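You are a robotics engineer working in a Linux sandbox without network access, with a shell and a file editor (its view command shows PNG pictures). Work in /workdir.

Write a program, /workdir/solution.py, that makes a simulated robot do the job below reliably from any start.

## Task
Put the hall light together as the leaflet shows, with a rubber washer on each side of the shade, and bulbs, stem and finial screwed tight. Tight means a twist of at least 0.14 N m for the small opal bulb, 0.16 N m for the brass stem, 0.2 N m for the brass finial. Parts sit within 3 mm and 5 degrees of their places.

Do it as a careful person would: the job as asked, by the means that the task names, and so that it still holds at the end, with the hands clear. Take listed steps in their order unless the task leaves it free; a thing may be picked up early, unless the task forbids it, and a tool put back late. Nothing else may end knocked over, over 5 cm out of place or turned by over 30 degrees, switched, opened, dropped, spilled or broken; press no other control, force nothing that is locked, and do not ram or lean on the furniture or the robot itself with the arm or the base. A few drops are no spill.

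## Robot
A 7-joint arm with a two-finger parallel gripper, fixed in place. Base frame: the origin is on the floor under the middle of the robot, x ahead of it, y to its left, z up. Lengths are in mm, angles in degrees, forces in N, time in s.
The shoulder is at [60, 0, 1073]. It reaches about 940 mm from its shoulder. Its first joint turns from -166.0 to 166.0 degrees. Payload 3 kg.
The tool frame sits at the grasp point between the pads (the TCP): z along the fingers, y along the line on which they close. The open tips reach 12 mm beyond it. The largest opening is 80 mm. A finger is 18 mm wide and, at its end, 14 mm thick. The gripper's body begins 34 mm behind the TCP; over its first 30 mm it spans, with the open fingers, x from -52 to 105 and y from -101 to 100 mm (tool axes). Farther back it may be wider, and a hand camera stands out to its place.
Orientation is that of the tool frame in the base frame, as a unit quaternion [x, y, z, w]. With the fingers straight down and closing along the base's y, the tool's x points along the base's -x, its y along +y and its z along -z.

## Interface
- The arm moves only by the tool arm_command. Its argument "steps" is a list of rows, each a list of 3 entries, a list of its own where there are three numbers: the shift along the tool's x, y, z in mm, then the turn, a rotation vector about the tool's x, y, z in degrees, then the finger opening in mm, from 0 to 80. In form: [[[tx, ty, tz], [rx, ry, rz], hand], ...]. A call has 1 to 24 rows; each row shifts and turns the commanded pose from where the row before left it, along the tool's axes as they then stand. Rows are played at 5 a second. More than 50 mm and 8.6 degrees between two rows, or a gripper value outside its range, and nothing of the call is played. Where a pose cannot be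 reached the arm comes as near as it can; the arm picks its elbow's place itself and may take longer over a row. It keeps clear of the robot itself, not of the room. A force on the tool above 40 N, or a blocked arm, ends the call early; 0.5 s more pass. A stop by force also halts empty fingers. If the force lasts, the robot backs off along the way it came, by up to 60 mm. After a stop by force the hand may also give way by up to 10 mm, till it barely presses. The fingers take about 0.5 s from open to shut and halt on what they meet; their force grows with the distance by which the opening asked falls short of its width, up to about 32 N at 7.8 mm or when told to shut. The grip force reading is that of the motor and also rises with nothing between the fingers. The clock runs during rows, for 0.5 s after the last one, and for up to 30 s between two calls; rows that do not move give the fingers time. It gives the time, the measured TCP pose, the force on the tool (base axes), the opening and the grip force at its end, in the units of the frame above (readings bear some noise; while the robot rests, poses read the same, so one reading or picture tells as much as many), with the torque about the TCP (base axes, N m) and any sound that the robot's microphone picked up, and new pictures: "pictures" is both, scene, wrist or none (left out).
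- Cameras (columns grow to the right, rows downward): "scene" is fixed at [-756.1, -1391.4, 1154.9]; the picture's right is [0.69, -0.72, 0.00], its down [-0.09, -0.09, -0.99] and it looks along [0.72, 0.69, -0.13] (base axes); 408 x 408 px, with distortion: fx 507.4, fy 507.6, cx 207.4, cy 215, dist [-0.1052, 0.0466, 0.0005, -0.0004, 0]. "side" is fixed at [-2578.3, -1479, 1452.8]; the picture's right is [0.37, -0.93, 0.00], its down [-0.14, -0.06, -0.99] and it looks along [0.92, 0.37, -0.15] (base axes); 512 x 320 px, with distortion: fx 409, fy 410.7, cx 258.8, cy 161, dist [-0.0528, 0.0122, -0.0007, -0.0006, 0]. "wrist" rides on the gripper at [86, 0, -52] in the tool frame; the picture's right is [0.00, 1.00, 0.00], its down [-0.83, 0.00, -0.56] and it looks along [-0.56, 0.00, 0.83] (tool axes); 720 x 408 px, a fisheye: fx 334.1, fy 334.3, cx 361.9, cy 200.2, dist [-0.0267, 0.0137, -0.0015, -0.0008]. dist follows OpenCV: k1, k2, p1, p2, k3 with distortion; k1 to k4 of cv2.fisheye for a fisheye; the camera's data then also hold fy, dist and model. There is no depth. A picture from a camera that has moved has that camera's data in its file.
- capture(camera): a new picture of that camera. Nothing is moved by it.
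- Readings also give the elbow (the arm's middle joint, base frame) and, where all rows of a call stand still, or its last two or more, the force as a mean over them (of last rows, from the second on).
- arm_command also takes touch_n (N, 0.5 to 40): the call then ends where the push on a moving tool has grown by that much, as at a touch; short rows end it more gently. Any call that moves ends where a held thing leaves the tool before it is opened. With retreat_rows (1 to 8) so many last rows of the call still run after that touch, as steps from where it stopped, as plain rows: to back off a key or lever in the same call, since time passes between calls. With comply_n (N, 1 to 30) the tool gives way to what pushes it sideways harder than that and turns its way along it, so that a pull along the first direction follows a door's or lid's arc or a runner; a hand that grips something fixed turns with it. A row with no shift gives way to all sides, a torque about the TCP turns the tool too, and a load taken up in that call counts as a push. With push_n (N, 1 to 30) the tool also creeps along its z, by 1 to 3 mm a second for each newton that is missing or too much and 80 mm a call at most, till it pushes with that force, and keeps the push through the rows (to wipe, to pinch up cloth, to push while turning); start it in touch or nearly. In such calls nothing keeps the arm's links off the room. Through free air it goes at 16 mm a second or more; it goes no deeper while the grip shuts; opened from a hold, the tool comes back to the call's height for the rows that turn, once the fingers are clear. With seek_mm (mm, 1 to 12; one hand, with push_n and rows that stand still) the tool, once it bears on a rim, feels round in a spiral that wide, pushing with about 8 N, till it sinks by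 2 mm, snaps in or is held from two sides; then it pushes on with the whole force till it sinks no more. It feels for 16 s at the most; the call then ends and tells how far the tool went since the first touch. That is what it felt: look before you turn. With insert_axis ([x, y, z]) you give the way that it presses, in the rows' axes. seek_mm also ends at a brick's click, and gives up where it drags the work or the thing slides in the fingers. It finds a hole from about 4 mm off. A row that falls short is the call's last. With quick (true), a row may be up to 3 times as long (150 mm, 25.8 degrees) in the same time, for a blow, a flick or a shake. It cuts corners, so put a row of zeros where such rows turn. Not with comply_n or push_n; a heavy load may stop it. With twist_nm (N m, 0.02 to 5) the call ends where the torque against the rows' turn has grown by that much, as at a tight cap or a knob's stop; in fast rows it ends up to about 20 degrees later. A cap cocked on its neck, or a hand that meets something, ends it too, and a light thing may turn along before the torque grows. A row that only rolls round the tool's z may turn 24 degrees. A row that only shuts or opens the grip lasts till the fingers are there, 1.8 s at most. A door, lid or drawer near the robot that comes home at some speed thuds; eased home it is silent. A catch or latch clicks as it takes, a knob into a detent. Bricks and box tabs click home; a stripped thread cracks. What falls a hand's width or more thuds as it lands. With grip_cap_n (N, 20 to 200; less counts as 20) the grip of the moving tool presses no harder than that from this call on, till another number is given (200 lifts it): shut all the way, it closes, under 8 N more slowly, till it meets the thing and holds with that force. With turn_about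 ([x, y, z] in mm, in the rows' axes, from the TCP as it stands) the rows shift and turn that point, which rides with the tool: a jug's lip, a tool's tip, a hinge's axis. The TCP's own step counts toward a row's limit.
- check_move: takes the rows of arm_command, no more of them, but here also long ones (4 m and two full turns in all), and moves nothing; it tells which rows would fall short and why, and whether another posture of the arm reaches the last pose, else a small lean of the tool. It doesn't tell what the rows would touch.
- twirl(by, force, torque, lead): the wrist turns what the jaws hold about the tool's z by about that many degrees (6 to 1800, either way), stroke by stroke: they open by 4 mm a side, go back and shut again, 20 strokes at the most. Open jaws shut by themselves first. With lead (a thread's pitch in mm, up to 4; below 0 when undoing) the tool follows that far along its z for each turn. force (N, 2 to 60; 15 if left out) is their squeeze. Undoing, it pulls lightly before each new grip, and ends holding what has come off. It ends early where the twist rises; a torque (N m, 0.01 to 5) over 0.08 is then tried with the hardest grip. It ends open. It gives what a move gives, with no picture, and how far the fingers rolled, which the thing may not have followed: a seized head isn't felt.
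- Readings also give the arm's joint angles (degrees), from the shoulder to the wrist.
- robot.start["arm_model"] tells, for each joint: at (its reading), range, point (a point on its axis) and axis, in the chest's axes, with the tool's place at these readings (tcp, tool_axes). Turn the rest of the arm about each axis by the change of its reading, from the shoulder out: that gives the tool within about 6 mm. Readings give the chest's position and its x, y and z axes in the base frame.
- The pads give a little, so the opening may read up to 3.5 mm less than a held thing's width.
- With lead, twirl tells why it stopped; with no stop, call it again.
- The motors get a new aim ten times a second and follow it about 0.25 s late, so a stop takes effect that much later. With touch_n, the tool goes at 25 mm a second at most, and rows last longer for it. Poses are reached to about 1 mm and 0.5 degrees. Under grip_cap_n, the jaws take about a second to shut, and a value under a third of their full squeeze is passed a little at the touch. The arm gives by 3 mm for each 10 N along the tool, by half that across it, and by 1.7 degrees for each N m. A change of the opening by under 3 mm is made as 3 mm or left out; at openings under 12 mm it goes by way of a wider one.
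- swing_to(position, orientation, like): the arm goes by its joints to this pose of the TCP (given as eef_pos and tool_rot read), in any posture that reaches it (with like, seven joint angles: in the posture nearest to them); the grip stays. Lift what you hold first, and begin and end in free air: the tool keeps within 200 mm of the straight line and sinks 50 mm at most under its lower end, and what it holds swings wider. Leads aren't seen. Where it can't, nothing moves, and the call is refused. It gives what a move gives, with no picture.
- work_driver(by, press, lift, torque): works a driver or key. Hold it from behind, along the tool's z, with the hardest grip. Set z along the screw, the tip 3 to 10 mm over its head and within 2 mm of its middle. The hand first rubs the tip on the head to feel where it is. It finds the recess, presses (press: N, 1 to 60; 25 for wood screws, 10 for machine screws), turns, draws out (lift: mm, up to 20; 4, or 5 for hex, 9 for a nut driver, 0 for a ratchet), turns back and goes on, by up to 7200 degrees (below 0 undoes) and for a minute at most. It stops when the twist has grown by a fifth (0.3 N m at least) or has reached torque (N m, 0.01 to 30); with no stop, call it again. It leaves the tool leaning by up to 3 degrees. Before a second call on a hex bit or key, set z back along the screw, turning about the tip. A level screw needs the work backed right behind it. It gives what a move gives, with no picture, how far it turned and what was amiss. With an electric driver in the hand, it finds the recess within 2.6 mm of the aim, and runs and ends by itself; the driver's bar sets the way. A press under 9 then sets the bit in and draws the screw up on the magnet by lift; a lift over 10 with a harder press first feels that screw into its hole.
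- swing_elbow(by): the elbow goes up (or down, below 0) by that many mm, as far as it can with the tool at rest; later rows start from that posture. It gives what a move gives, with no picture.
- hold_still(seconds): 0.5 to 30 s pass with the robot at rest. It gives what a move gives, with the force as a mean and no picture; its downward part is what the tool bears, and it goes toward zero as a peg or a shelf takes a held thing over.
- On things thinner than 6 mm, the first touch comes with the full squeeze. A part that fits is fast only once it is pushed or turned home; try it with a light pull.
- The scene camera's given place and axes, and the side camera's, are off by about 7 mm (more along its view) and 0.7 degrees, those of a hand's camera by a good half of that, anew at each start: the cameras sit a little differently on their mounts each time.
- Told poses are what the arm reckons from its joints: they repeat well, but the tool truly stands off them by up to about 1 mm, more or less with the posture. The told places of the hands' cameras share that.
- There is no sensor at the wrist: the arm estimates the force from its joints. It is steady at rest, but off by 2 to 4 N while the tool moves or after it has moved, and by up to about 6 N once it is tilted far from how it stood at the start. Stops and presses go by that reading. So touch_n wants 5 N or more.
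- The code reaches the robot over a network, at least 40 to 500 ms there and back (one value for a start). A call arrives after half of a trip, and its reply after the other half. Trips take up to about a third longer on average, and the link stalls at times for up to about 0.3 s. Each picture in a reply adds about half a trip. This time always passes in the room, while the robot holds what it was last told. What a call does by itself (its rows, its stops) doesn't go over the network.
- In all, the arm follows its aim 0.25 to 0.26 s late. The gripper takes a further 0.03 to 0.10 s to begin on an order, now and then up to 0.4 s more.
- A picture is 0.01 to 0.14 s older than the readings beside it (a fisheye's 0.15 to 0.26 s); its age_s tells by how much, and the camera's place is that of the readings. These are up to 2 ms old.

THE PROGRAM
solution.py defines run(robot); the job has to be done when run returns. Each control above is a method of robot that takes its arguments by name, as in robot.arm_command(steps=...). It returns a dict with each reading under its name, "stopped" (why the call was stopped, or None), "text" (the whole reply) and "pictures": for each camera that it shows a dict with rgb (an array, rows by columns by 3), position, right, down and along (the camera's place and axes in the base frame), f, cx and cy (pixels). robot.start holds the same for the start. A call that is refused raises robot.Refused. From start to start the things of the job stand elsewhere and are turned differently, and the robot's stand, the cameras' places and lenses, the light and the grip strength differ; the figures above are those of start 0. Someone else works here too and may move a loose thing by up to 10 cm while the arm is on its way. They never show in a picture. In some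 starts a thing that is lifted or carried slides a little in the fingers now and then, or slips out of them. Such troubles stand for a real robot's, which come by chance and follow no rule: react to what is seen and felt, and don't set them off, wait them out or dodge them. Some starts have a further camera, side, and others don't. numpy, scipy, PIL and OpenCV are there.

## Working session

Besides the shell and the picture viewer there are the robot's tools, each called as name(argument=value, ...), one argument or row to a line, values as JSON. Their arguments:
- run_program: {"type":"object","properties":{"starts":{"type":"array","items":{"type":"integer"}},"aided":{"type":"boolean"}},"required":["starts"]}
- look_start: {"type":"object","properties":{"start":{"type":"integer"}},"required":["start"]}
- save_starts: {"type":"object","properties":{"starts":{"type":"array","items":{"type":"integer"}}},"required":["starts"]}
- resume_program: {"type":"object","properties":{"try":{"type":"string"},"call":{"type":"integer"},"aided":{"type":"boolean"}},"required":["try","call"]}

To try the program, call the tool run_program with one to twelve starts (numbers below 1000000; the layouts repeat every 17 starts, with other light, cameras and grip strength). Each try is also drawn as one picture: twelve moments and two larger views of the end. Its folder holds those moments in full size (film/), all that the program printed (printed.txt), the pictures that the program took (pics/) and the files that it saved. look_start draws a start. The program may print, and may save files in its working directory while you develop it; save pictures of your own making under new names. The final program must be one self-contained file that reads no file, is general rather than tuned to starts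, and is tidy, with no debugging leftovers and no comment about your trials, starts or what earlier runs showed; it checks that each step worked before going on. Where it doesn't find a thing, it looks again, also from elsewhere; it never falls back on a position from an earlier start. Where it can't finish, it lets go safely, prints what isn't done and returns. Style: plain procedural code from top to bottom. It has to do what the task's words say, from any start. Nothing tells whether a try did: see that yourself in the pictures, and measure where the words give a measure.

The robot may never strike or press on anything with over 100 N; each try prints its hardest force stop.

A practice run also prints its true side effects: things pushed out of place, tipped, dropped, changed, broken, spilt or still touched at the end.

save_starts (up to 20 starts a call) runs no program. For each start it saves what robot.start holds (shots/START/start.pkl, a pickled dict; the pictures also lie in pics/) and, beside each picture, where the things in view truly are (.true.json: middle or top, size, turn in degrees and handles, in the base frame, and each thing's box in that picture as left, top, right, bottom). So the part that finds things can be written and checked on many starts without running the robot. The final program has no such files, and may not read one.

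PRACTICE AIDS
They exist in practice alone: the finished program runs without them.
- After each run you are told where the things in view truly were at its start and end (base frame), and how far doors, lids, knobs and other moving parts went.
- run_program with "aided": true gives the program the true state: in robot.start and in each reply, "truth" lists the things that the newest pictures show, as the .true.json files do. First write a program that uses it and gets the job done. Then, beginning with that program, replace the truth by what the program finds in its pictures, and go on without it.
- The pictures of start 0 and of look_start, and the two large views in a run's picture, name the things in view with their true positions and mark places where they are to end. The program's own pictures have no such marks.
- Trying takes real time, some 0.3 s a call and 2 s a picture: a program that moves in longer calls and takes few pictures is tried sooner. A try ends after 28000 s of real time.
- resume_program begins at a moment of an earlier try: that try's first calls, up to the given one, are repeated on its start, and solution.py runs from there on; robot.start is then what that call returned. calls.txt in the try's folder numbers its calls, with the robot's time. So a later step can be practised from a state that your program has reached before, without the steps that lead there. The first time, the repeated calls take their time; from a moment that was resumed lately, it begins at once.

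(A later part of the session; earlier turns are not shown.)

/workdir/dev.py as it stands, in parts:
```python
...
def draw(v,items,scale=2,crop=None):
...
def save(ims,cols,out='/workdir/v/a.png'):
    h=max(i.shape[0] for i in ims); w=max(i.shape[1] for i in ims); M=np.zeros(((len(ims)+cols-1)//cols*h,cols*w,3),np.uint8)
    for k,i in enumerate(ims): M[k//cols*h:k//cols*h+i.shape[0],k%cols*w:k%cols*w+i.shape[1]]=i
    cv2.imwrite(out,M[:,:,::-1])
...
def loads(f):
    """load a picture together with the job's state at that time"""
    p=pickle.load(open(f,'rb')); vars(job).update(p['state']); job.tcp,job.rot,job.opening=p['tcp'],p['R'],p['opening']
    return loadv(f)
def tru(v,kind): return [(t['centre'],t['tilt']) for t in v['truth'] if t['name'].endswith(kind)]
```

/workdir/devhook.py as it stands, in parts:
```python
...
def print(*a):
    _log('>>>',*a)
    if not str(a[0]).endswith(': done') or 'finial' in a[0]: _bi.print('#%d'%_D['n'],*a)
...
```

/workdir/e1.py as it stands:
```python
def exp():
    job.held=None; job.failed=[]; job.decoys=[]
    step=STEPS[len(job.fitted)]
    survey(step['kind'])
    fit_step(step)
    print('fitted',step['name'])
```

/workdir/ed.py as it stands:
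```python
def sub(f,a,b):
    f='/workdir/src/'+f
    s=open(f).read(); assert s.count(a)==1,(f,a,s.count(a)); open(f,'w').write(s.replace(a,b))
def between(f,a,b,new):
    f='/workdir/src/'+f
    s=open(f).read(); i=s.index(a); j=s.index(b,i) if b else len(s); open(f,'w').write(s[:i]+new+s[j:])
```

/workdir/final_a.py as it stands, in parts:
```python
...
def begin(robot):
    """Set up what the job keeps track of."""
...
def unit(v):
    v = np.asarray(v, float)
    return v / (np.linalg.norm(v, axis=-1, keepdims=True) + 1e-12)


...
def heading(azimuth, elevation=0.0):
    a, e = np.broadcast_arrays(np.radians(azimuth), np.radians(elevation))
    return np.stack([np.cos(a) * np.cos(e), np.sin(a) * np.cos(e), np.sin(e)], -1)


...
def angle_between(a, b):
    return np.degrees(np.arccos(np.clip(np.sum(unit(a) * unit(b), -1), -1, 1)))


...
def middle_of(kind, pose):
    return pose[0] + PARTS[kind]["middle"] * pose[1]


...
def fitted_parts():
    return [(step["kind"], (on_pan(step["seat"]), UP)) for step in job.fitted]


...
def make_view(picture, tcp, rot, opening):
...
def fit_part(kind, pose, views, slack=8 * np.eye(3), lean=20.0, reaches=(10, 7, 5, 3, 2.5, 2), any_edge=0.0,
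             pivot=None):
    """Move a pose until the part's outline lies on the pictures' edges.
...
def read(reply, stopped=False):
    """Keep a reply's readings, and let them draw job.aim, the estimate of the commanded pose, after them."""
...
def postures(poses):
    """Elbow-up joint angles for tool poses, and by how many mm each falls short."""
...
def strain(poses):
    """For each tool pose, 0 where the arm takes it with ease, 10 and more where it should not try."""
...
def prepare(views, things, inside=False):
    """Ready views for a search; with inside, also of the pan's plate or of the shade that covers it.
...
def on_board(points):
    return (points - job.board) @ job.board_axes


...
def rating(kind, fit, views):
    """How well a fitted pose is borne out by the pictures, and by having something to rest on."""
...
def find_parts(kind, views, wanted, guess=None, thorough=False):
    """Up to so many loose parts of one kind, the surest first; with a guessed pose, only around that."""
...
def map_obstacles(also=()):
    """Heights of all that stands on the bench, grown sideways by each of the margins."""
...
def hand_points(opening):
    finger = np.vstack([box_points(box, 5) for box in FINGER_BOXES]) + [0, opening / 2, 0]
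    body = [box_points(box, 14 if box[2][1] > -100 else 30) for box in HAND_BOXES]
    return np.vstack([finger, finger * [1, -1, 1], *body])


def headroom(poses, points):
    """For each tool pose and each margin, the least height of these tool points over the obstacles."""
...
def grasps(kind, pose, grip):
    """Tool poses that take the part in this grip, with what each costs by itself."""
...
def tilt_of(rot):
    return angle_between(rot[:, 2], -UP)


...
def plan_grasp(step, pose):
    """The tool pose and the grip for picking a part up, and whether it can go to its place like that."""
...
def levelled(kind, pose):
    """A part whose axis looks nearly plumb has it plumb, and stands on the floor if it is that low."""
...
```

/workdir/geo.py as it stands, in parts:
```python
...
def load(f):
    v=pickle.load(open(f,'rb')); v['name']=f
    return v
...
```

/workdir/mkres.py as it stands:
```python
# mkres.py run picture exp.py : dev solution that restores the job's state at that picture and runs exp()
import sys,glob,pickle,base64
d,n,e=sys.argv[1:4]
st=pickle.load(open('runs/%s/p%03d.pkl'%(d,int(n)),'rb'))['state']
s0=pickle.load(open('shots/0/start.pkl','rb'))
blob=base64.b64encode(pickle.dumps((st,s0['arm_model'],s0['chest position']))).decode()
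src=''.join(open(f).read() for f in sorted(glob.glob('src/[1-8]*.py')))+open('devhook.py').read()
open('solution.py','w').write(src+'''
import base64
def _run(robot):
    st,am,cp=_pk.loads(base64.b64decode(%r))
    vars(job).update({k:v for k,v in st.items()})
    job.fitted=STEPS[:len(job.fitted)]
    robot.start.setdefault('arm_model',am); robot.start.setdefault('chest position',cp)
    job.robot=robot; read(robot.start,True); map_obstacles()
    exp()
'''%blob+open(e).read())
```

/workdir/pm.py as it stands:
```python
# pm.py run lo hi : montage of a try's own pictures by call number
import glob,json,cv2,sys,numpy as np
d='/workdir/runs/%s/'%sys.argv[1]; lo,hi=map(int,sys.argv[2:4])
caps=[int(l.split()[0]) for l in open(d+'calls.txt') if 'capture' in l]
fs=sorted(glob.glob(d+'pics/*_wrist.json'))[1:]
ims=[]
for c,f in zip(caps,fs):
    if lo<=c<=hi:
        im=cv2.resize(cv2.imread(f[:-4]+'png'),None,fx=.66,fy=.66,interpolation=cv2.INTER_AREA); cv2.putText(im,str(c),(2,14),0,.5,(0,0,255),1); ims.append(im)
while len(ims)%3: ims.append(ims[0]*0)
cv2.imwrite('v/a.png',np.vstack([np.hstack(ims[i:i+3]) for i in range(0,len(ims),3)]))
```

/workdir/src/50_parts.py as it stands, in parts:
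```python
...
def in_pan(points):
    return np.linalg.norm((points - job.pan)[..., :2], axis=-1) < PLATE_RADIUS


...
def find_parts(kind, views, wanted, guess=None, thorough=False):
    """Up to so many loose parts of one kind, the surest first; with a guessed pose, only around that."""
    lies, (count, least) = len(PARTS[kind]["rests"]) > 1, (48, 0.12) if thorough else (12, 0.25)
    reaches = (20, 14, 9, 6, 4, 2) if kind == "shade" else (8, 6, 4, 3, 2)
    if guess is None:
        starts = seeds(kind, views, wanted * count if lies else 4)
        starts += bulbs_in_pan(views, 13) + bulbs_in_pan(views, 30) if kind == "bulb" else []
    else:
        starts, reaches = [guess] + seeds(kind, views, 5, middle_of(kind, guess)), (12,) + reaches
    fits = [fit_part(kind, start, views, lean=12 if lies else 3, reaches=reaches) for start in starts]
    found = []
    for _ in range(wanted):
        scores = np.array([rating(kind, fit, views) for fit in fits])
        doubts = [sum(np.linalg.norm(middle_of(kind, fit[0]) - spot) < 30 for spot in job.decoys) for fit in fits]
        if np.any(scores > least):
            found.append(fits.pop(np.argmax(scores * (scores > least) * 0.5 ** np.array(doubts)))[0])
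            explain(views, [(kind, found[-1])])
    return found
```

```bash
cd /workdir; cat >> dev.py <<'EOF'
import json
def loadp(run,call,opening=80):
    """a final run's own picture by call number"""
    d='/workdir/runs/%s/'%run
    caps=[int(l.split()[0]) for l in open(d+'calls.txt') if 'capture' in l]
    f=sorted(glob.glob(d+'pics/*_wrist.json'))[1:][caps.index(call)]
    p=json.load(open(f)); p['rgb']=cv2.imread(f[:-4]+'png')[:,:,::-1].copy()
    ax=Rotation.from_matrix(np.column_stack([p[k] for k in('right','down','along')])).as_matrix()
    rot=ax@CAMERA_AXES.T; tcp=np.array(p['position'])-rot@CAMERA_AT
    job.tcp,job.rot,job.opening=tcp,rot,opening
    return make_view(p,tcp,rot,opening)
EOF
cat > t64.py <<'EOF'
from dev import *
job.robot=NS(start=pickle.load(open('/workdir/shots/1030/start.pkl','rb')))
vars(job).update(pickle.load(open('runs/048_start611/state0.pkl','rb'))); job.fitted=STEPS[:7]; job.loose=[]
vs=[loadp('047_start611',c) for c in (313,315)]
kind='finial'
prepare(vs,fitted_parts(),False)
pose=levelled(kind,find_parts(kind,vs,1,(np.array([525,703,752.]),unit([-.5,-.6,.5])))[0]); map_obstacles()
print(pose,on_board(pose[0]),pose[1]@job.board_axes); ims=[draw(v,[(kind,pose)],3,(500,400)) for v in vs]
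for g in GRIPS[kind]:
    hands,costs=grasps(kind,pose,g)
    hr=headroom(hands,hand_points(g['gape']))[:,0]; st=strain(hands); tl=np.array([tilt_of(h[1]) for h in hands]).round(); J,sh=postures(hands)
    for t in np.unique((tl//5)*5):
        m=(tl//5)*5==t
        i=np.flatnonzero(m); i=i[np.argmin(st[i]+sh[i]*.01)]
        print('  tilt',t,'min strain %.1f'%st[i],J[i].round(),'short %.1f'%sh[i],'max room %.1f'%hr[m].max(),'room where easy',hr[m&(st<12)].max(initial=-99).round(1))
save(ims,2)
EOF
python3 t64.py
```

```text
(array([522.21, 706.92, 752.76]), array([-0.26, -0.77,  0.57])) [-19.8  436.27   1.18] [-0.26 -0.78  0.57]
  tilt 0.0 min strain 100.0 [ 57.  88.   0.  27.   1.  68. -14.] short 84.9 max room 2.3 room where easy -99.0
  tilt 5.0 min strain 100.0 [ 56.  87.   0.  27.   2.  63. -15.] short 54.1 max room 2.3 room where easy -99.0
  tilt 10.0 min strain 0.6 [ 58.  80.   0.  37.  -7.  50. -18.] short 0.0 max room 7.1 room where easy 4.4
  tilt 15.0 min strain 0.0 [ 57.  74.   0.  49.  -5.  39. -19.] short 0.0 max room 6.6 room where easy 3.5
  tilt 20.0 min strain 0.0 [ 58.  75.   0.  50. -20.  38. -16.] short 0.0 max room 6.8 room where easy 2.6
  tilt 25.0 min strain 0.0 [ 55.  74.   0.  51.  32.  38. -22.] short 0.0 max room 6.7 room where easy 1.7
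  tilt 30.0 min strain 0.0 [ 56.  69.   0.  66.  -7.  15. -24.] short 0.0 max room 6.0 room where easy 0.1
  tilt 35.0 min strain 0.0 [ 58.  69.   0.  64.  44.  16. -44.] short 0.0 max room 5.5 room where easy -10.8
  tilt 40.0 min strain 0.0 [ 59.  71.   0.  62.  66.  13. -58.] short 0.0 max room 5.0 room where easy -22.9
  tilt 45.0 min strain 0.7 [ 60.  72.   0.  61.  75.  10. -74.] short 0.0 max room 4.6 room where easy -33.6
  tilt 50.0 min strain 100.0 [  60.   72.    0.   58.   99.    9. -273.] short 0.0 max room 4.3 room where easy -99.0
  tilt 0.0 min strain 100.0 [ 57.  88.   0.  27.   1.  68. -14.] short 94.7 max room 2.3 room where easy -99.0
  tilt 5.0 min strain 100.0 [ 56.  87.   0.  27.   2.  63. -15.] short 64.7 max room 2.3 room where easy -99.0
  tilt 10.0 min strain 59.2 [ 58.  85.   0.  27.  -7.  55. -18.] short 4.7 max room 7.9 room where easy -99.0
  tilt 15.0 min strain 0.0 [ 57.  75.   0.  47.  -5.  40. -19.] short 0.0 max room 6.3 room where easy 6.3
  tilt 20.0 min strain 0.0 [ 57.  72.   0.  55.  -1.  31. -21.] short 0.0 max room 5.7 room where easy 5.7
  tilt 25.0 min strain 0.0 [ 54.  75.   0.  49.  31.  39. -21.] short 0.0 max room 6.4 room where easy 5.2
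  tilt 30.0 min strain 0.0 [ 57.  70.   0.  64.  13.  16. -33.] short 0.0 max room 7.5 room where easy 3.3
  tilt 35.0 min strain 0.0 [ 57.  70.   0.  60.  43.  23. -34.] short 0.0 max room 7.7 room where easy -8.4
  tilt 40.0 min strain 0.0 [ 59.  70.   0.  62.  65.  13. -57.] short 0.0 max room 7.8 room where easy -20.0
  tilt 45.0 min strain 0.6 [ 60.  71.   0.  62.  74.  10. -74.] short 0.0 max room 7.9 room where easy -30.4
  tilt 50.0 min strain 100.0 [  60.   71.    0.   59.   99.   10. -272.] short 0.0 max room 7.9 room where easy -99.0
```

View /workdir/v/a.png

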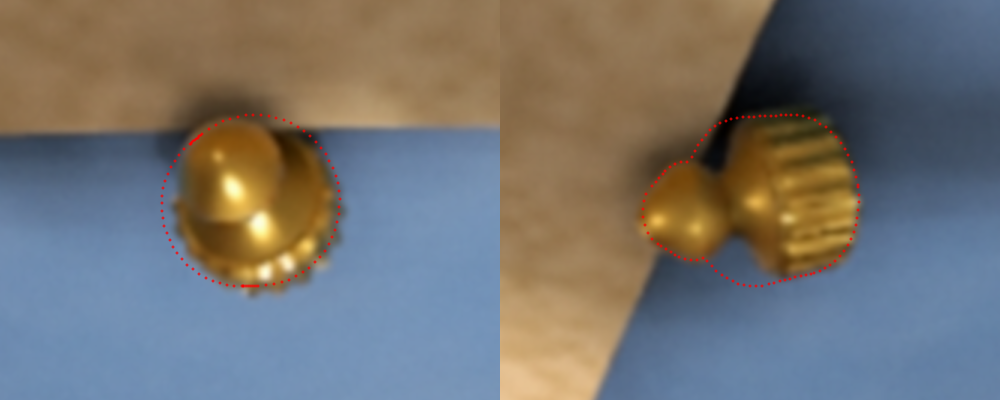

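```bash
cd /workdir; cat > t64.py <<'EOF'
from dev import *
job.robot=NS(start=pickle.load(open('/workdir/shots/1030/start.pkl','rb')))
vars(job).update(pickle.load(open('runs/048_start611/state0.pkl','rb'))); job.fitted=STEPS[:7]; job.loose=[]
kind='finial'
ov=[loadp('047_start611',c) for c in (301,303,305,307,309)]
prepare(ov,[("pan", (job.pan, UP))] + fitted_parts())
g=find_parts(kind,ov,1)[0]; print('survey',g,on_board(g[0]),g[1]@job.board_axes)
vs=[loadp('047_start611',c) for c in (313,315)]
prepare(vs,fitted_parts(),False)
pose=levelled(kind,find_parts(kind,vs,1,g)[0]); map_obstacles()
print(pose,on_board(pose[0]),pose[1]@job.board_axes); ims=[draw(v,[(kind,pose)],3,(500,400)) for v in vs]
print('mount',job.mount, 'board',job.board,job.pan_yaw)
for g in GRIPS[kind]:
    hands,costs=grasps(kind,pose,g)
    hr=headroom(hands,hand_points(g['gape']))[:,0]; st=strain(hands); tl=np.array([tilt_of(h[1]) for h in hands]).round(); J,sh=postures(hands)
    for t in np.unique((tl//5)*5):
        m=(tl//5)*5==t
        i=np.flatnonzero(m); i=i[np.argmin(st[i]+sh[i]*.01)]
        print('  tilt',t,'min strain %.1f'%st[i],J[i].round(),'short %.1f'%sh[i],'max room %.1f'%hr[m].max(),'room where easy',hr[m&(st<12)].max(initial=-99).round(1))
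save(ims,2)
EOF
python3 t64.py
```

```text
survey (array([515.68, 695.7 , 762.37]), array([ 0.41,  0.77, -0.48])) [-26.3  425.02  10.79] [ 0.41  0.78 -0.48]
(array([522.85, 699.33, 756.52]), array([-0.37,  0.86, -0.34])) [-19.14 428.68   4.94] [-0.37  0.86 -0.34]
mount [ 0.63 -0.08 -7.7   0.31  0.22  0.06] board [540.75 270.6  751.58] -0.1654429947666047
  tilt 0.0 min strain 100.0 [ 57.  88.   0.  27.   1.  69. 124.] short 93.6 max room 1.2 room where easy -99.0
  tilt 5.0 min strain 100.0 [ 56.  88.   0.  27.   5.  66. 121.] short 81.8 max room 1.4 room where easy -99.0
  tilt 10.0 min strain 97.8 [ 57.  86.   0.  27.  -1.  56. -60.] short 5.9 max room 5.5 room where easy -99.0
  tilt 15.0 min strain 0.0 [ 56.  77.   0.  44.  13.  44. -71.] short 0.0 max room 4.8 room where easy -6.5
  tilt 20.0 min strain 0.0 [ 57.  73.   0.  52.  -8.  36. -59.] short 0.0 max room 4.1 room where easy -7.4
  tilt 25.0 min strain 0.0 [ 57.  70.   0.  60.   5.  25. -71.] short 0.0 max room 3.5 room where easy -7.7
  tilt 30.0 min strain 0.0 [ 56.  71.   0.  59.  38.  27. -99.] short 0.0 max room 4.5 room where easy -3.7
  tilt 35.0 min strain 0.0 [  55.   71.    0.   58.   47.   30. -106.] short 0.0 max room 4.1 room where easy -3.6
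  tilt 40.0 min strain 0.0 [53. 73.  0. 55. 60. 37. 64.] short 0.0 max room 3.7 room where easy -4.1
  tilt 45.0 min strain 0.0 [  52.   74.    0.   53.   65.   41. -119.] short 0.0 max room 3.5 room where easy -3.7
  tilt 50.0 min strain 0.0 [51. 77.  0. 48. 66. 47. 68.] short 0.0 max room 3.0 room where easy -6.7
  tilt 0.0 min strain 100.0 [ 57.  88.   0.  27.   1.  69. 124.] short 99.2 max room 1.2 room where easy -99.0
  tilt 5.0 min strain 100.0 [ 56.  88.   0.  27.   5.  66. 122.] short 87.6 max room 1.5 room where easy -99.0
  tilt 10.0 min strain 100.0 [ 57.  86.   0.  27.  -1.  56. 120.] short 12.0 max room 5.2 room where easy -99.0
  tilt 15.0 min strain 0.1 [ 56.  78.   0.  42.  12.  45. -70.] short 0.0 max room 5.7 room where easy -5.6
  tilt 20.0 min strain 0.0 [ 57.  73.   0.  52.   0.  34. -65.] short 0.0 max room 5.7 room where easy -5.7
  tilt 25.0 min strain 0.0 [ 57.  71.   0.  59.   5.  26. -71.] short 0.0 max room 5.5 room where easy -5.6
  tilt 30.0 min strain 0.0 [ 56.  71.   0.  59.  37.  27. -98.] short 0.0 max room 5.3 room where easy -5.5
  tilt 35.0 min strain 0.0 [55. 72.  0. 56. 53. 33. 69.] short 0.0 max room 5.0 room where easy -0.6
  tilt 40.0 min strain 0.0 [54. 73.  0. 55. 60. 37. 65.] short 0.0 max room 5.0 room where easy -0.8
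  tilt 45.0 min strain 0.0 [  53.   74.    0.   53.   65.   41. -119.] short 0.0 max room 5.0 room where easy -0.1
  tilt 50.0 min strain 0.0 [51. 77.  0. 48. 66. 47. 69.] short 0.0 max room 2.0 room where easy -2.9
```

View /workdir/v/a.png

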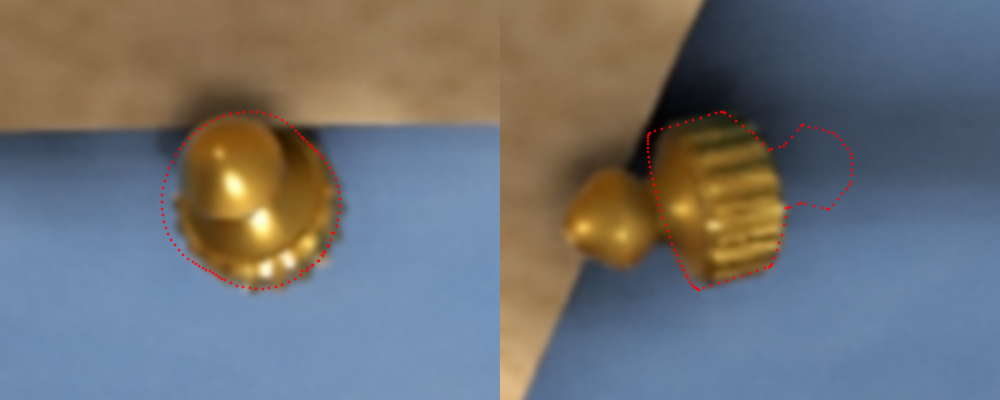

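```bash
cd /workdir; cat > t64.py <<'EOF'
from dev import *
job.robot=NS(start=pickle.load(open('/workdir/shots/1030/start.pkl','rb')))
vars(job).update(pickle.load(open('runs/048_start611/state0.pkl','rb'))); job.fitted=STEPS[:7]; job.loose=[]
kind='finial'
g=(np.array([515.68, 695.7 , 762.37]), unit([ 0.41,  0.77, -0.48]))
vs=[loadp('047_start611',c) for c in (313,315)]
prepare(vs,fitted_parts(),False)
pose=find_parts(kind,vs,1,g)[0]; prepare(vs,fitted_parts(),False)
mid=middle_of(kind,pose); res=[]; t=time.time()
for sl in (-21,15,50):
  for az in range(0,360,45):
    ax=heading(az,sl); f=fit_part(kind,(mid-6*ax,ax),vs,lean=25,reaches=(12,8,6,4,3,2)); res.append((rating(kind,f,vs),f[1],sl,az,f[0]))
print(time.time()-t)
res.sort(key=lambda r:-r[0])
for r in res[:8]: print('%.2f q%.2f'%r[:2],r[2:4],on_board(r[4][0]),r[4][1])
pose=res[0][4]
save([draw(v,[(kind,pose)],3,(500,400)) for v in vs],2)
map_obstacles(); h,gr,fits=plan_grasp(STEPS[7],pose); print(h[0],tilt_of(h[1]),gr,fits)
EOF
python3 t64.py
```

```text
1.0299668312072754
0.60 q0.67 (15, 270) [-23.1  439.71   0.26] [ 0.19 -0.9   0.39]
0.56 q0.63 (50, 270) [-22.01 437.83   1.27] [-0.12 -0.84  0.53]
0.54 q0.62 (50, 315) [-22.77 438.04   1.01] [ 0.12 -0.85  0.52]
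0.47 q0.57 (50, 225) [-19.32 437.09  -1.46] [-0.33 -0.57  0.75]
0.45 q0.57 (-21, 90) [-19.31 428.76   4.72] [-0.35  0.88 -0.33]
0.43 q0.54 (50, 180) [-17.66 437.94  -3.1 ] [-0.58 -0.37  0.72]
0.43 q0.54 (15, 315) [-26.11 440.96   1.97] [ 0.68 -0.74  0.  ]
0.41 q0.51 (-21, 45) [-26.21 429.92   7.77] [ 0.72  0.4  -0.56]
[519.92 706.11 763.52] 25.0163745261675 {'height': 6, 'width': 27, 'gape': 38, 'depths': (8, 10), 'skew': 0, 'fits': False, 'aside': 5} False
```

View /workdir/v/a.png

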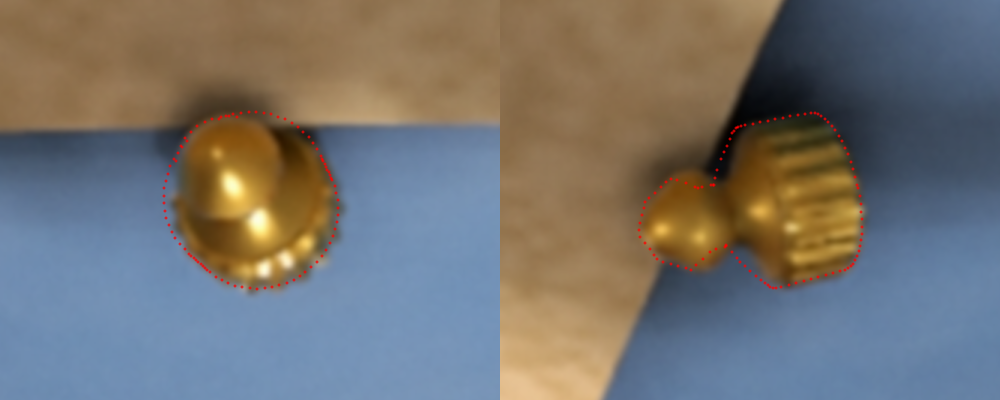

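```bash
cd /workdir; cat > solution.py <<'EOF'
def run(robot):
    print(robot.start.get('stopped'), robot.start.get('wrist_force'))
EOF
awk '$4!="capture"{printf "%s:%s:%s ", $1,$2,substr($4,1,3)}' runs/047_start602/calls.txt | cut -c1-2600
```

```text
1:2.7:arm 3:6.0:arm 5:9.1:arm 7:13.0:arm 9:16.2:arm 11:19.8:arm 13:23.6:arm 15:26.0:arm 17:30.2:arm 19:33.7:arm 21:36.7:arm 23:40.5:arm 25:43.5:arm 27:61.4:arm 29:66.4:arm 31:80.1:arm 32:82.6:arm 34:86.8:arm 35:88.5:arm 36:93.4:arm 38:95.9:arm 39:98.3:arm 40:99.4:arm 41:100.7:arm 42:104.0:arm 44:108.6:arm 45:184.5:twi 46:186.1:arm 47:188.2:arm 49:193.2:arm 51:196.8:arm 53:201.9:arm 55:212.0:arm 57:216.2:arm 58:217.9:arm 59:224.0:arm 60:226.1:arm 62:228.3:arm 63:230.5:arm 64:231.8:arm 65:233.1:arm 66:239.2:arm 67:241.1:arm 69:245.7:arm 70:247.2:twi 71:313.5:twi 72:325.9:twi 73:327.4:arm 74:330.5:arm 76:336.3:arm 77:339.1:arm 79:342.5:arm 81:347.5:arm 83:353.3:arm 85:357.7:arm 86:359.1:arm 87:364.4:arm 89:366.7:arm 91:369.0:arm 92:370.7:arm 93:372.1:arm 95:373.6:arm 96:375.3:arm 97:376.7:arm 99:378.2:arm 100:379.8:arm 101:381.3:arm 103:383.1:arm 104:385.1:arm 105:386.4:arm 106:387.7:arm 107:391.7:arm 109:396.2:arm 110:462.2:twi 111:497.3:twi 112:498.8:arm 113:500.9:arm 115:506.0:arm 117:509.7:arm 119:514.7:arm 121:518.1:arm 123:522.6:arm 124:523.9:arm 125:529.2:arm 127:531.8:arm 128:535.7:arm 129:537.0:arm 130:538.3:arm 131:540.5:arm 133:545.5:arm 135:549.5:arm 137:555.3:arm 138:558.2:arm 140:562.1:arm 142:566.6:arm 143:567.9:arm 144:572.9:arm 146:578.9:arm 147:583.4:arm 148:587.0:arm 149:588.3:arm 150:589.6:arm 151:590.8:arm 152:593.8:swi 153:596.0:arm 155:601.0:arm 157:604.8:arm 159:609.2:arm 161:616.6:arm 162:618.2:arm 164:622.7:arm 165:623.8:arm 166:627.6:arm 168:629.9:arm 169:632.9:arm 170:634.1:arm 171:635.4:arm 172:637.7:arm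 174:642.7:arm 176:646.5:arm 178:651.6:arm 180:658.9:arm 181:661.0:arm 183:665.4:arm 184:666.7:arm 185:671.0:arm 187:673.3:arm 188:676.3:arm 189:677.5:arm 190:678.8:arm 191:681.1:arm 193:686.2:arm 195:690.5:arm 197:695.6:arm 199:703.5:arm 200:705.5:arm 202:709.7:arm 203:711.0:arm 204:712.7:arm 205:714.4:arm 206:715.6:arm 207:719.6:arm 209:724.6:arm 211:726.3:arm 212:728.2:swi 213:732.1:arm 215:735.5:arm 217:738.5:arm 219:742.4:arm 221:745.4:arm 223:750.7:arm 225:755.8:arm 227:759.8:arm 229:764.2:arm 230:765.5:arm 231:767.7:arm 232:769.0:arm 233:770.3:arm 234:774.0:arm 236:779.0:arm 238:783.5:arm 240:786.9:arm 242:790.0:arm 244:793.8:arm 246:796.8:arm 248:802.1:arm 250:807.1:arm 252:811.0:arm 254:815.2:arm 255:816.5:arm 256:821.1:arm 258:824.6:arm 259:826.1:arm 261:828.1:arm 262:829.9:arm 263:831.2:arm 264:832.5:arm 265:838.3:arm 267:843.0:arm 268:908.9:twi 269:970.1:twi 270:994.9:twi 271:996.4:arm 272:998.5:arm 274:1003.5:arm 276:1005.0:arm 
```

resume_program(
  try="047_start602",
  call=110,
)

```text
start 602: the program ran to its end; ended at 462 s after 0 calls; force stops 1, the hardest at 40 N; side effects: none; picture: runs/054_start602/film.png
truly, at the start (base frame, mm): rubber shade washer middle [248.0, 544.0, 765.0], turned -44.0 degrees; stepped glass shade middle [614.0, 156.0, 811.0], turned -135.0 degrees; rubber shade washer middle [198.0, 594.0, 762.0], turned -45.0 degrees; brass trim disc middle [258.0, 675.0, 765.0], turned -45.0 degrees; small opal bulb middle [128.0, 436.0, 772.0], turned 172.0 degrees; small opal bulb middle [161.0, 656.0, 772.0], turned 91.0 degrees; brass stem middle [308.0, 556.0, 767.0], turned -63.0 degrees; brass finial middle [99.0, 627.0, 768.0], turned 122.0 degrees; hall light board middle [382.0, 410.0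, 763.0], turned -45.0 degrees; hall light pan middle [403.0, 431.0, 769.0], turned -45.0 degrees
truly, at the end (base frame, mm): rubber shade washer middle [247.0, 545.0, 762.0], turned -46.0 degrees; stepped glass shade middle [614.0, 156.0, 811.0], turned -135.0 degrees; rubber shade washer middle [198.0, 594.0, 762.0], turned -45.0 degrees; brass trim disc middle [258.0, 675.0, 765.0], turned -45.0 degrees; small opal bulb middle [436.0, 398.0, 804.0], turned -23.0 degrees; small opal bulb middle [372.0, 462.0, 804.0], turned -17.0 degrees; brass stem middle [404.0, 430.0, 834.0], turned -24.0 degrees; brass finial middle [100.0, 627.0, 768.0], turned 122.0 degrees; hall light pan middle [404.0, 430.0, 769.0], turned -45.0 degrees; hall light board middle [382.0, 410.0, 763.0], turned -45.0 degrees; hall light leaflet middle [621.0, 650.0, 873.0], turned -47.0 degrees
None [1.8, -0.4, 1.8]
```

```bash
cd /workdir; cat > solution.py <<'EOF'
def run(robot):
    print(robot.start['text'][:1100])
EOF
python3 pm.py 047_start602 52 76
```

```text
(no output)
```

resume_program(
  try="047_start602",
  call=70,
)

```text
start 602: the program ran to its end; ended at 247 s after 0 calls; force stops 1, the hardest at 40 N; side effects: hl bulb0 is still touched; picture: runs/055_start602/film.png
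truly, at the start (base frame, mm): rubber shade washer middle [248.0, 544.0, 765.0], turned -44.0 degrees; stepped glass shade middle [614.0, 156.0, 811.0], turned -135.0 degrees; rubber shade washer middle [198.0, 594.0, 762.0], turned -45.0 degrees; brass trim disc middle [258.0, 675.0, 765.0], turned -45.0 degrees; small opal bulb middle [128.0, 436.0, 772.0], turned 172.0 degrees; small opal bulb middle [161.0, 656.0, 772.0], turned 91.0 degrees; brass stem middle [308.0, 556.0, 767.0], turned -63.0 degrees; brass finial middle [99.0, 627.0, 768.0], turned 122.0 degrees; hall light board middle [382.0, 410.0, 763.0], turned -45.0 degrees; hall light pan middle [403.0, 431.0, 769.0], turned -45.0 degrees
truly, at the end (base frame, mm): rubber shade washer middle [248.0, 544.0, 765.0], turned -45.0 degrees; stepped glass shade middle [614.0, 156.0, 811.0], turned -135.0 degrees; rubber shade washer middle [198.0, 594.0, 762.0], turned -45.0 degrees; brass trim disc middle [258.0, 675.0, 765.0], turned -45.0 degrees; small opal bulb middle [436.0, 399.0, 815.0], turned -24.0 degrees; small opal bulb middle [372.0, 462.0, 804.0], turned -17.0 degrees; brass stem middle [308.0, 556.0, 766.0], turned -64.0 degrees; brass finial middle [99.0, 627.0, 768.0], turned 122.0 degrees; hall light pan middle [404.0, 431.0, 769.0], turned -45.0 degrees; hall light board middle [382.0, 410.0, 763.0], turned -45.0 degrees; hall light leaflet middle [621.0, 650.0, 873.0], turned -47.0 degrees
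time_s: 247.2
eef_pos: [436.4, 398.6, 831.8]
tool_rot: [0.929, -0.37, -0.001, 0.002]
wrist_force: [-0.9, -1.9, 3.4]
ft_torque: [0.0, 0.15, 0.16]
opening: 46.7
grasp_force: 11.1
joint angles: [22.6, 25.1, 22.9, 126.7, -18.5, 31.6, -77.2]
elbow: [235.0, 108.1, 1327.0]
chest position: [-0.0, -0.0, 1072.9]
chest axes: [[1.0, 0.0, 0.0001], [0.0, 1.0, 0.0001], [-0.0001, -0.0001, 1.0]]
stops so far: 1, the hardest at 40 N
stopped: the force on the tool passed its limit at 40 N (the readings are from after the stop); the commanded pose is now the measured one
fingers rolled: 0.0
strokes: 0
```

View /workdir/v/a.png

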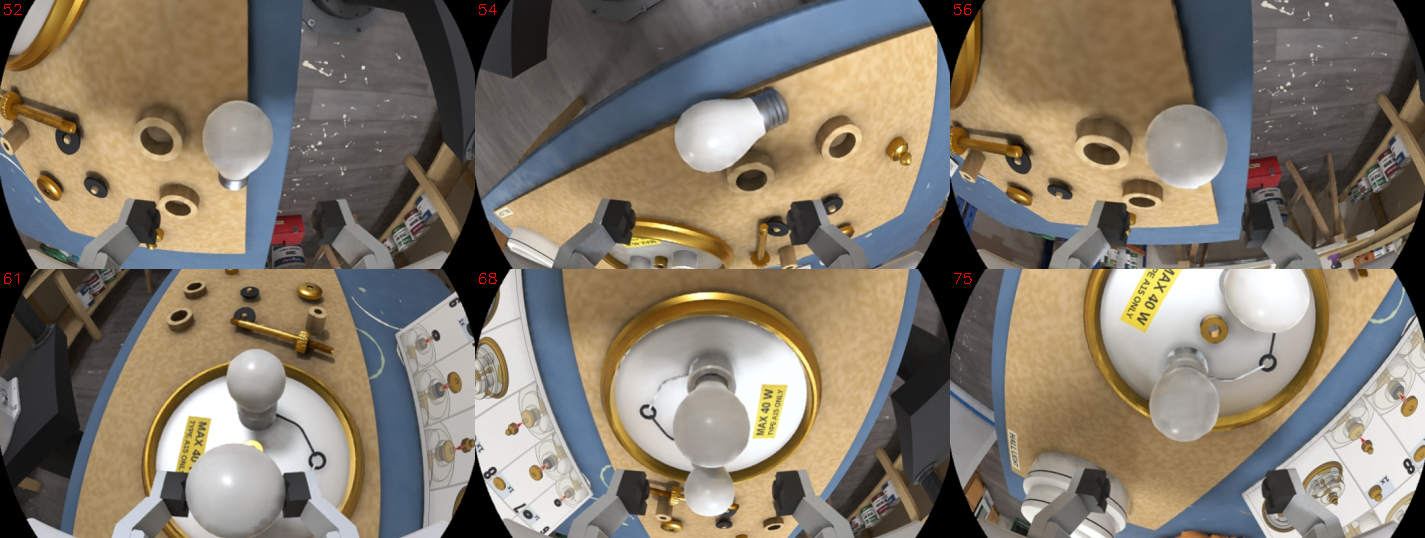

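```bash
cd /workdir; cp -r src src_old7; python3 - <<'EOF'
from ed import *
sub('50_parts.py','''    fits = [fit_part(kind, start, views, lean=12 if lies else 3, reaches=reaches) for start in starts]
''','''    fits = [fit_part(kind, start, views, lean=12 if lies else 3, reaches=reaches) for start in starts]
    if guess is not None and kind == "finial":
        # It is so short that an edge or a peg can prop it at any slope.
        middle = middle_of(kind, max(fits, key=lambda fit: rating(kind, fit, views))[0])
        axes = heading(*np.meshgrid(np.arange(0, 360, 45), (-60, -21, 15, 50))).reshape(-1, 3)
        fits += [fit_part(kind, (middle - PARTS[kind]["middle"] * axis, axis), views, lean=25, reaches=reaches)
                 for axis in axes]
''')
EOF
grep -l "find_parts finial" runs/04*/log.txt runs/03*/log.txt | wc -l; grep -B3 -A1 "plan_grasp" runs/046_start1034/log.txt | tail -8 | cut -c1-220
```

```text
68
    plan_grasp [782.2 -81.8 769.9] tilt 0 grip (3.5, 55) fits True
#180 632s arm_c 15 h 55.0 [782.0, -81.7, 815.4] tilt 0 F [0.4, -0.8, 2.0] op 55.0 J [4, 51, -14, 81, 14, 50, -94] 
--
#198 669s arm_c 20 h 80.0 [824.1, 82.2, 829.4] tilt 0 F [-0.7, 0.0, 1.6] op 80.0 J [16, 59, -17, 64, 16, 59, -16] 
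#199 picture 
    find_parts finial [819.8  79.9 768.5] t1 ERR [ 0.8 -1.1  0.5] t1
    plan_grasp [820.   80.  765.7] tilt 0 grip (6, 38) fits True
#200 673s arm_c 7 h 38.0 [820.3, 79.9, 810.9] tilt 0 F [0.0, -1.6, 1.1] op 38.2 J [18, 61, -18, 65, 19, 57, -2] 
```

```bash
cd /workdir; cat > t65.py <<'EOF'
from dev import *
import re
old={}
exec(open('src_old7/50_parts.py').read(),globals(),old)
job.robot=NS(start=pickle.load(open('/workdir/shots/1030/start.pkl','rb')))
kind='finial'; n=0; worst=[]
for lf in sorted(glob.glob('runs/0[34]*/log.txt')):
    L=open(lf).read().split('\n'); d=lf[:-7]
    for i,l in enumerate(L[:-1]):
        if 'find_parts finial' in l and 'plan_grasp' in L[i+1]:
            pics=[int(m.group(1)) for x in L[:i] for m in [re.match(r'#(\d+) picture',x)] if m][-2:]
            try:
                begin(job.robot); vs=[loads(d+'p%03d.pkl'%p) for p in pics]
            except Exception as e: continue
            job.fitted=STEPS[:len(job.fitted)]
            c=[k for k,(kk,p) in enumerate(job.loose) if kk==kind]
            if not c: continue
            guess=job.loose.pop(c[0])[1]; out=[]
            for f in (old['find_parts'],find_parts):
                prepare(vs,fitted_parts()+job.loose,in_pan(middle_of(kind,guess)))
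                r=f(kind,vs,1,guess); out.append(levelled(kind,r[0]) if r else None)
            n+=1
            if out[0] is None or out[1] is None: print(d,pics,out); continue
            dm=np.linalg.norm(middle_of(kind,out[0])-middle_of(kind,out[1])); da=angle_between(out[0][1],out[1][1])
            t=tru(vs[-1],kind) if vs[-1]['truth'] else []
            if dm>0.7 or da>4:
                print(d,pics,'dm %.1f da %.0f'%(dm,da),'tilts %.0f %.0f'%tuple(angle_between(o[1],UP) for o in out),[ (np.linalg.norm(o[0]+16*o[1]-t[0][0]).round(1),t[0][1]) for o in out] if t else '',flush=True)
print(n)
EOF
timeout 570 python3 t65.py
```

```text
67
```

```bash
cd /workdir; grep "=== step" runs/048_start611/log.txt; ls runs/048_start611/p*.pkl | tail -14 | tr '\n' ' '
```

```text
=== step left bulb at call 26 real 54
=== step right bulb at call 77 real 256
=== step stem at call 107 real 408
=== step lower washer at call 197 real 662
=== step shade at call 222 real 708
=== step upper washer at call 241 real 761
=== step trim disc at call 260 real 814
=== step finial at call 280 real 862
runs/048_start611/p262.pkl runs/048_start611/p264.pkl runs/048_start611/p266.pkl runs/048_start611/p270.pkl runs/048_start611/p278.pkl runs/048_start611/p280.pkl runs/048_start611/p282.pkl runs/048_start611/p284.pkl runs/048_start611/p286.pkl runs/048_start611/p290.pkl runs/048_start611/p293.pkl runs/048_start611/p299.pkl runs/048_start611/p306.pkl runs/048_start611/p308.pkl 
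```

```bash
cd /workdir; python3 mkres.py 048_start611 282 e1.py; python3 -m py_compile solution.py
```

```text
(no output)
```

resume_program(
  try="047_start611",
  call=297,
)

```text
start 611: the program ran to its end; ended at 1175 s after 75 calls; force stops 0; side effects: none; picture: runs/056_start611/film.png
truly, at the start (base frame, mm): rubber shade washer middle [510.0, 460.0, 762.0], turned -90.0 degrees; stepped glass shade middle [572.0, -40.0, 811.0], turned 85.0 degrees; rubber shade washer middle [510.0, 530.0, 762.0], turned -90.0 degrees; brass trim disc middle [610.0, 545.0, 765.0], turned -90.0 degrees; small opal bulb middle [363.0, 379.0, 772.0], turned -66.0 degrees; small opal bulb middle [404.0, 635.0, 772.0], turned 178.0 degrees; brass stem middle [439.0, 452.0, 764.0], turned -55.0 degrees; brass finial middle [506.0, 714.0, 756.0], turned -23.0 degrees; hall light pan middle [540.0, 270.0, 769.0], turned -90.0 degrees; hall light board middle [510.0, 270.0, 763.0], turned -90.0 degrees; hall light leaflet middle [820.0, 277.0, 873.0], turned -86.0 degrees
truly, at the end (base frame, mm): stepped glass shade middle [539.0, 270.0, 819.0], turned 86.0 degrees; brass trim disc middle [540.0, 270.0, 887.0], turned -157.0 degrees; small opal bulb middle [540.0, 314.0, 804.0], turned -56.0 degrees; small opal bulb middle [538.0, 224.0, 804.0], turned -132.0 degrees; brass stem middle [539.0, 269.0, 833.0], turned -16.0 degrees; brass finial middle [539.0, 269.0, 909.0], turned 154.0 degrees; hall light pan middle [539.0, 269.0, 769.0], turned -91.0 degrees; hall light board middle [510.0, 270.0, 763.0], turned -90.0 degrees; hall light leaflet middle [820.0, 277.0, 873.0], turned -86.0 degrees
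truly, parts that move: white move-in carton left wall turns from 90 (shut) to 0 (open) degrees: 2 at the start, 2 to 2 on the way, 2 at the end; white move-in carton front top flap turns from 90 (shut) to 0 (open) degrees: 0 at the start, 0 to 0 on the way, 0 at the end
#75 fitted finial
```

```bash
cd /workdir; cat src/[1-8]*.py > solution.py; python3 -m py_compile solution.py; awk 'length>120' solution.py | wc -l; wc -l solution.py; cp solution.py final_b.py; grep -n "truth\|open(\|pickle" solution.py
```

```text
0
1517 solution.py
```

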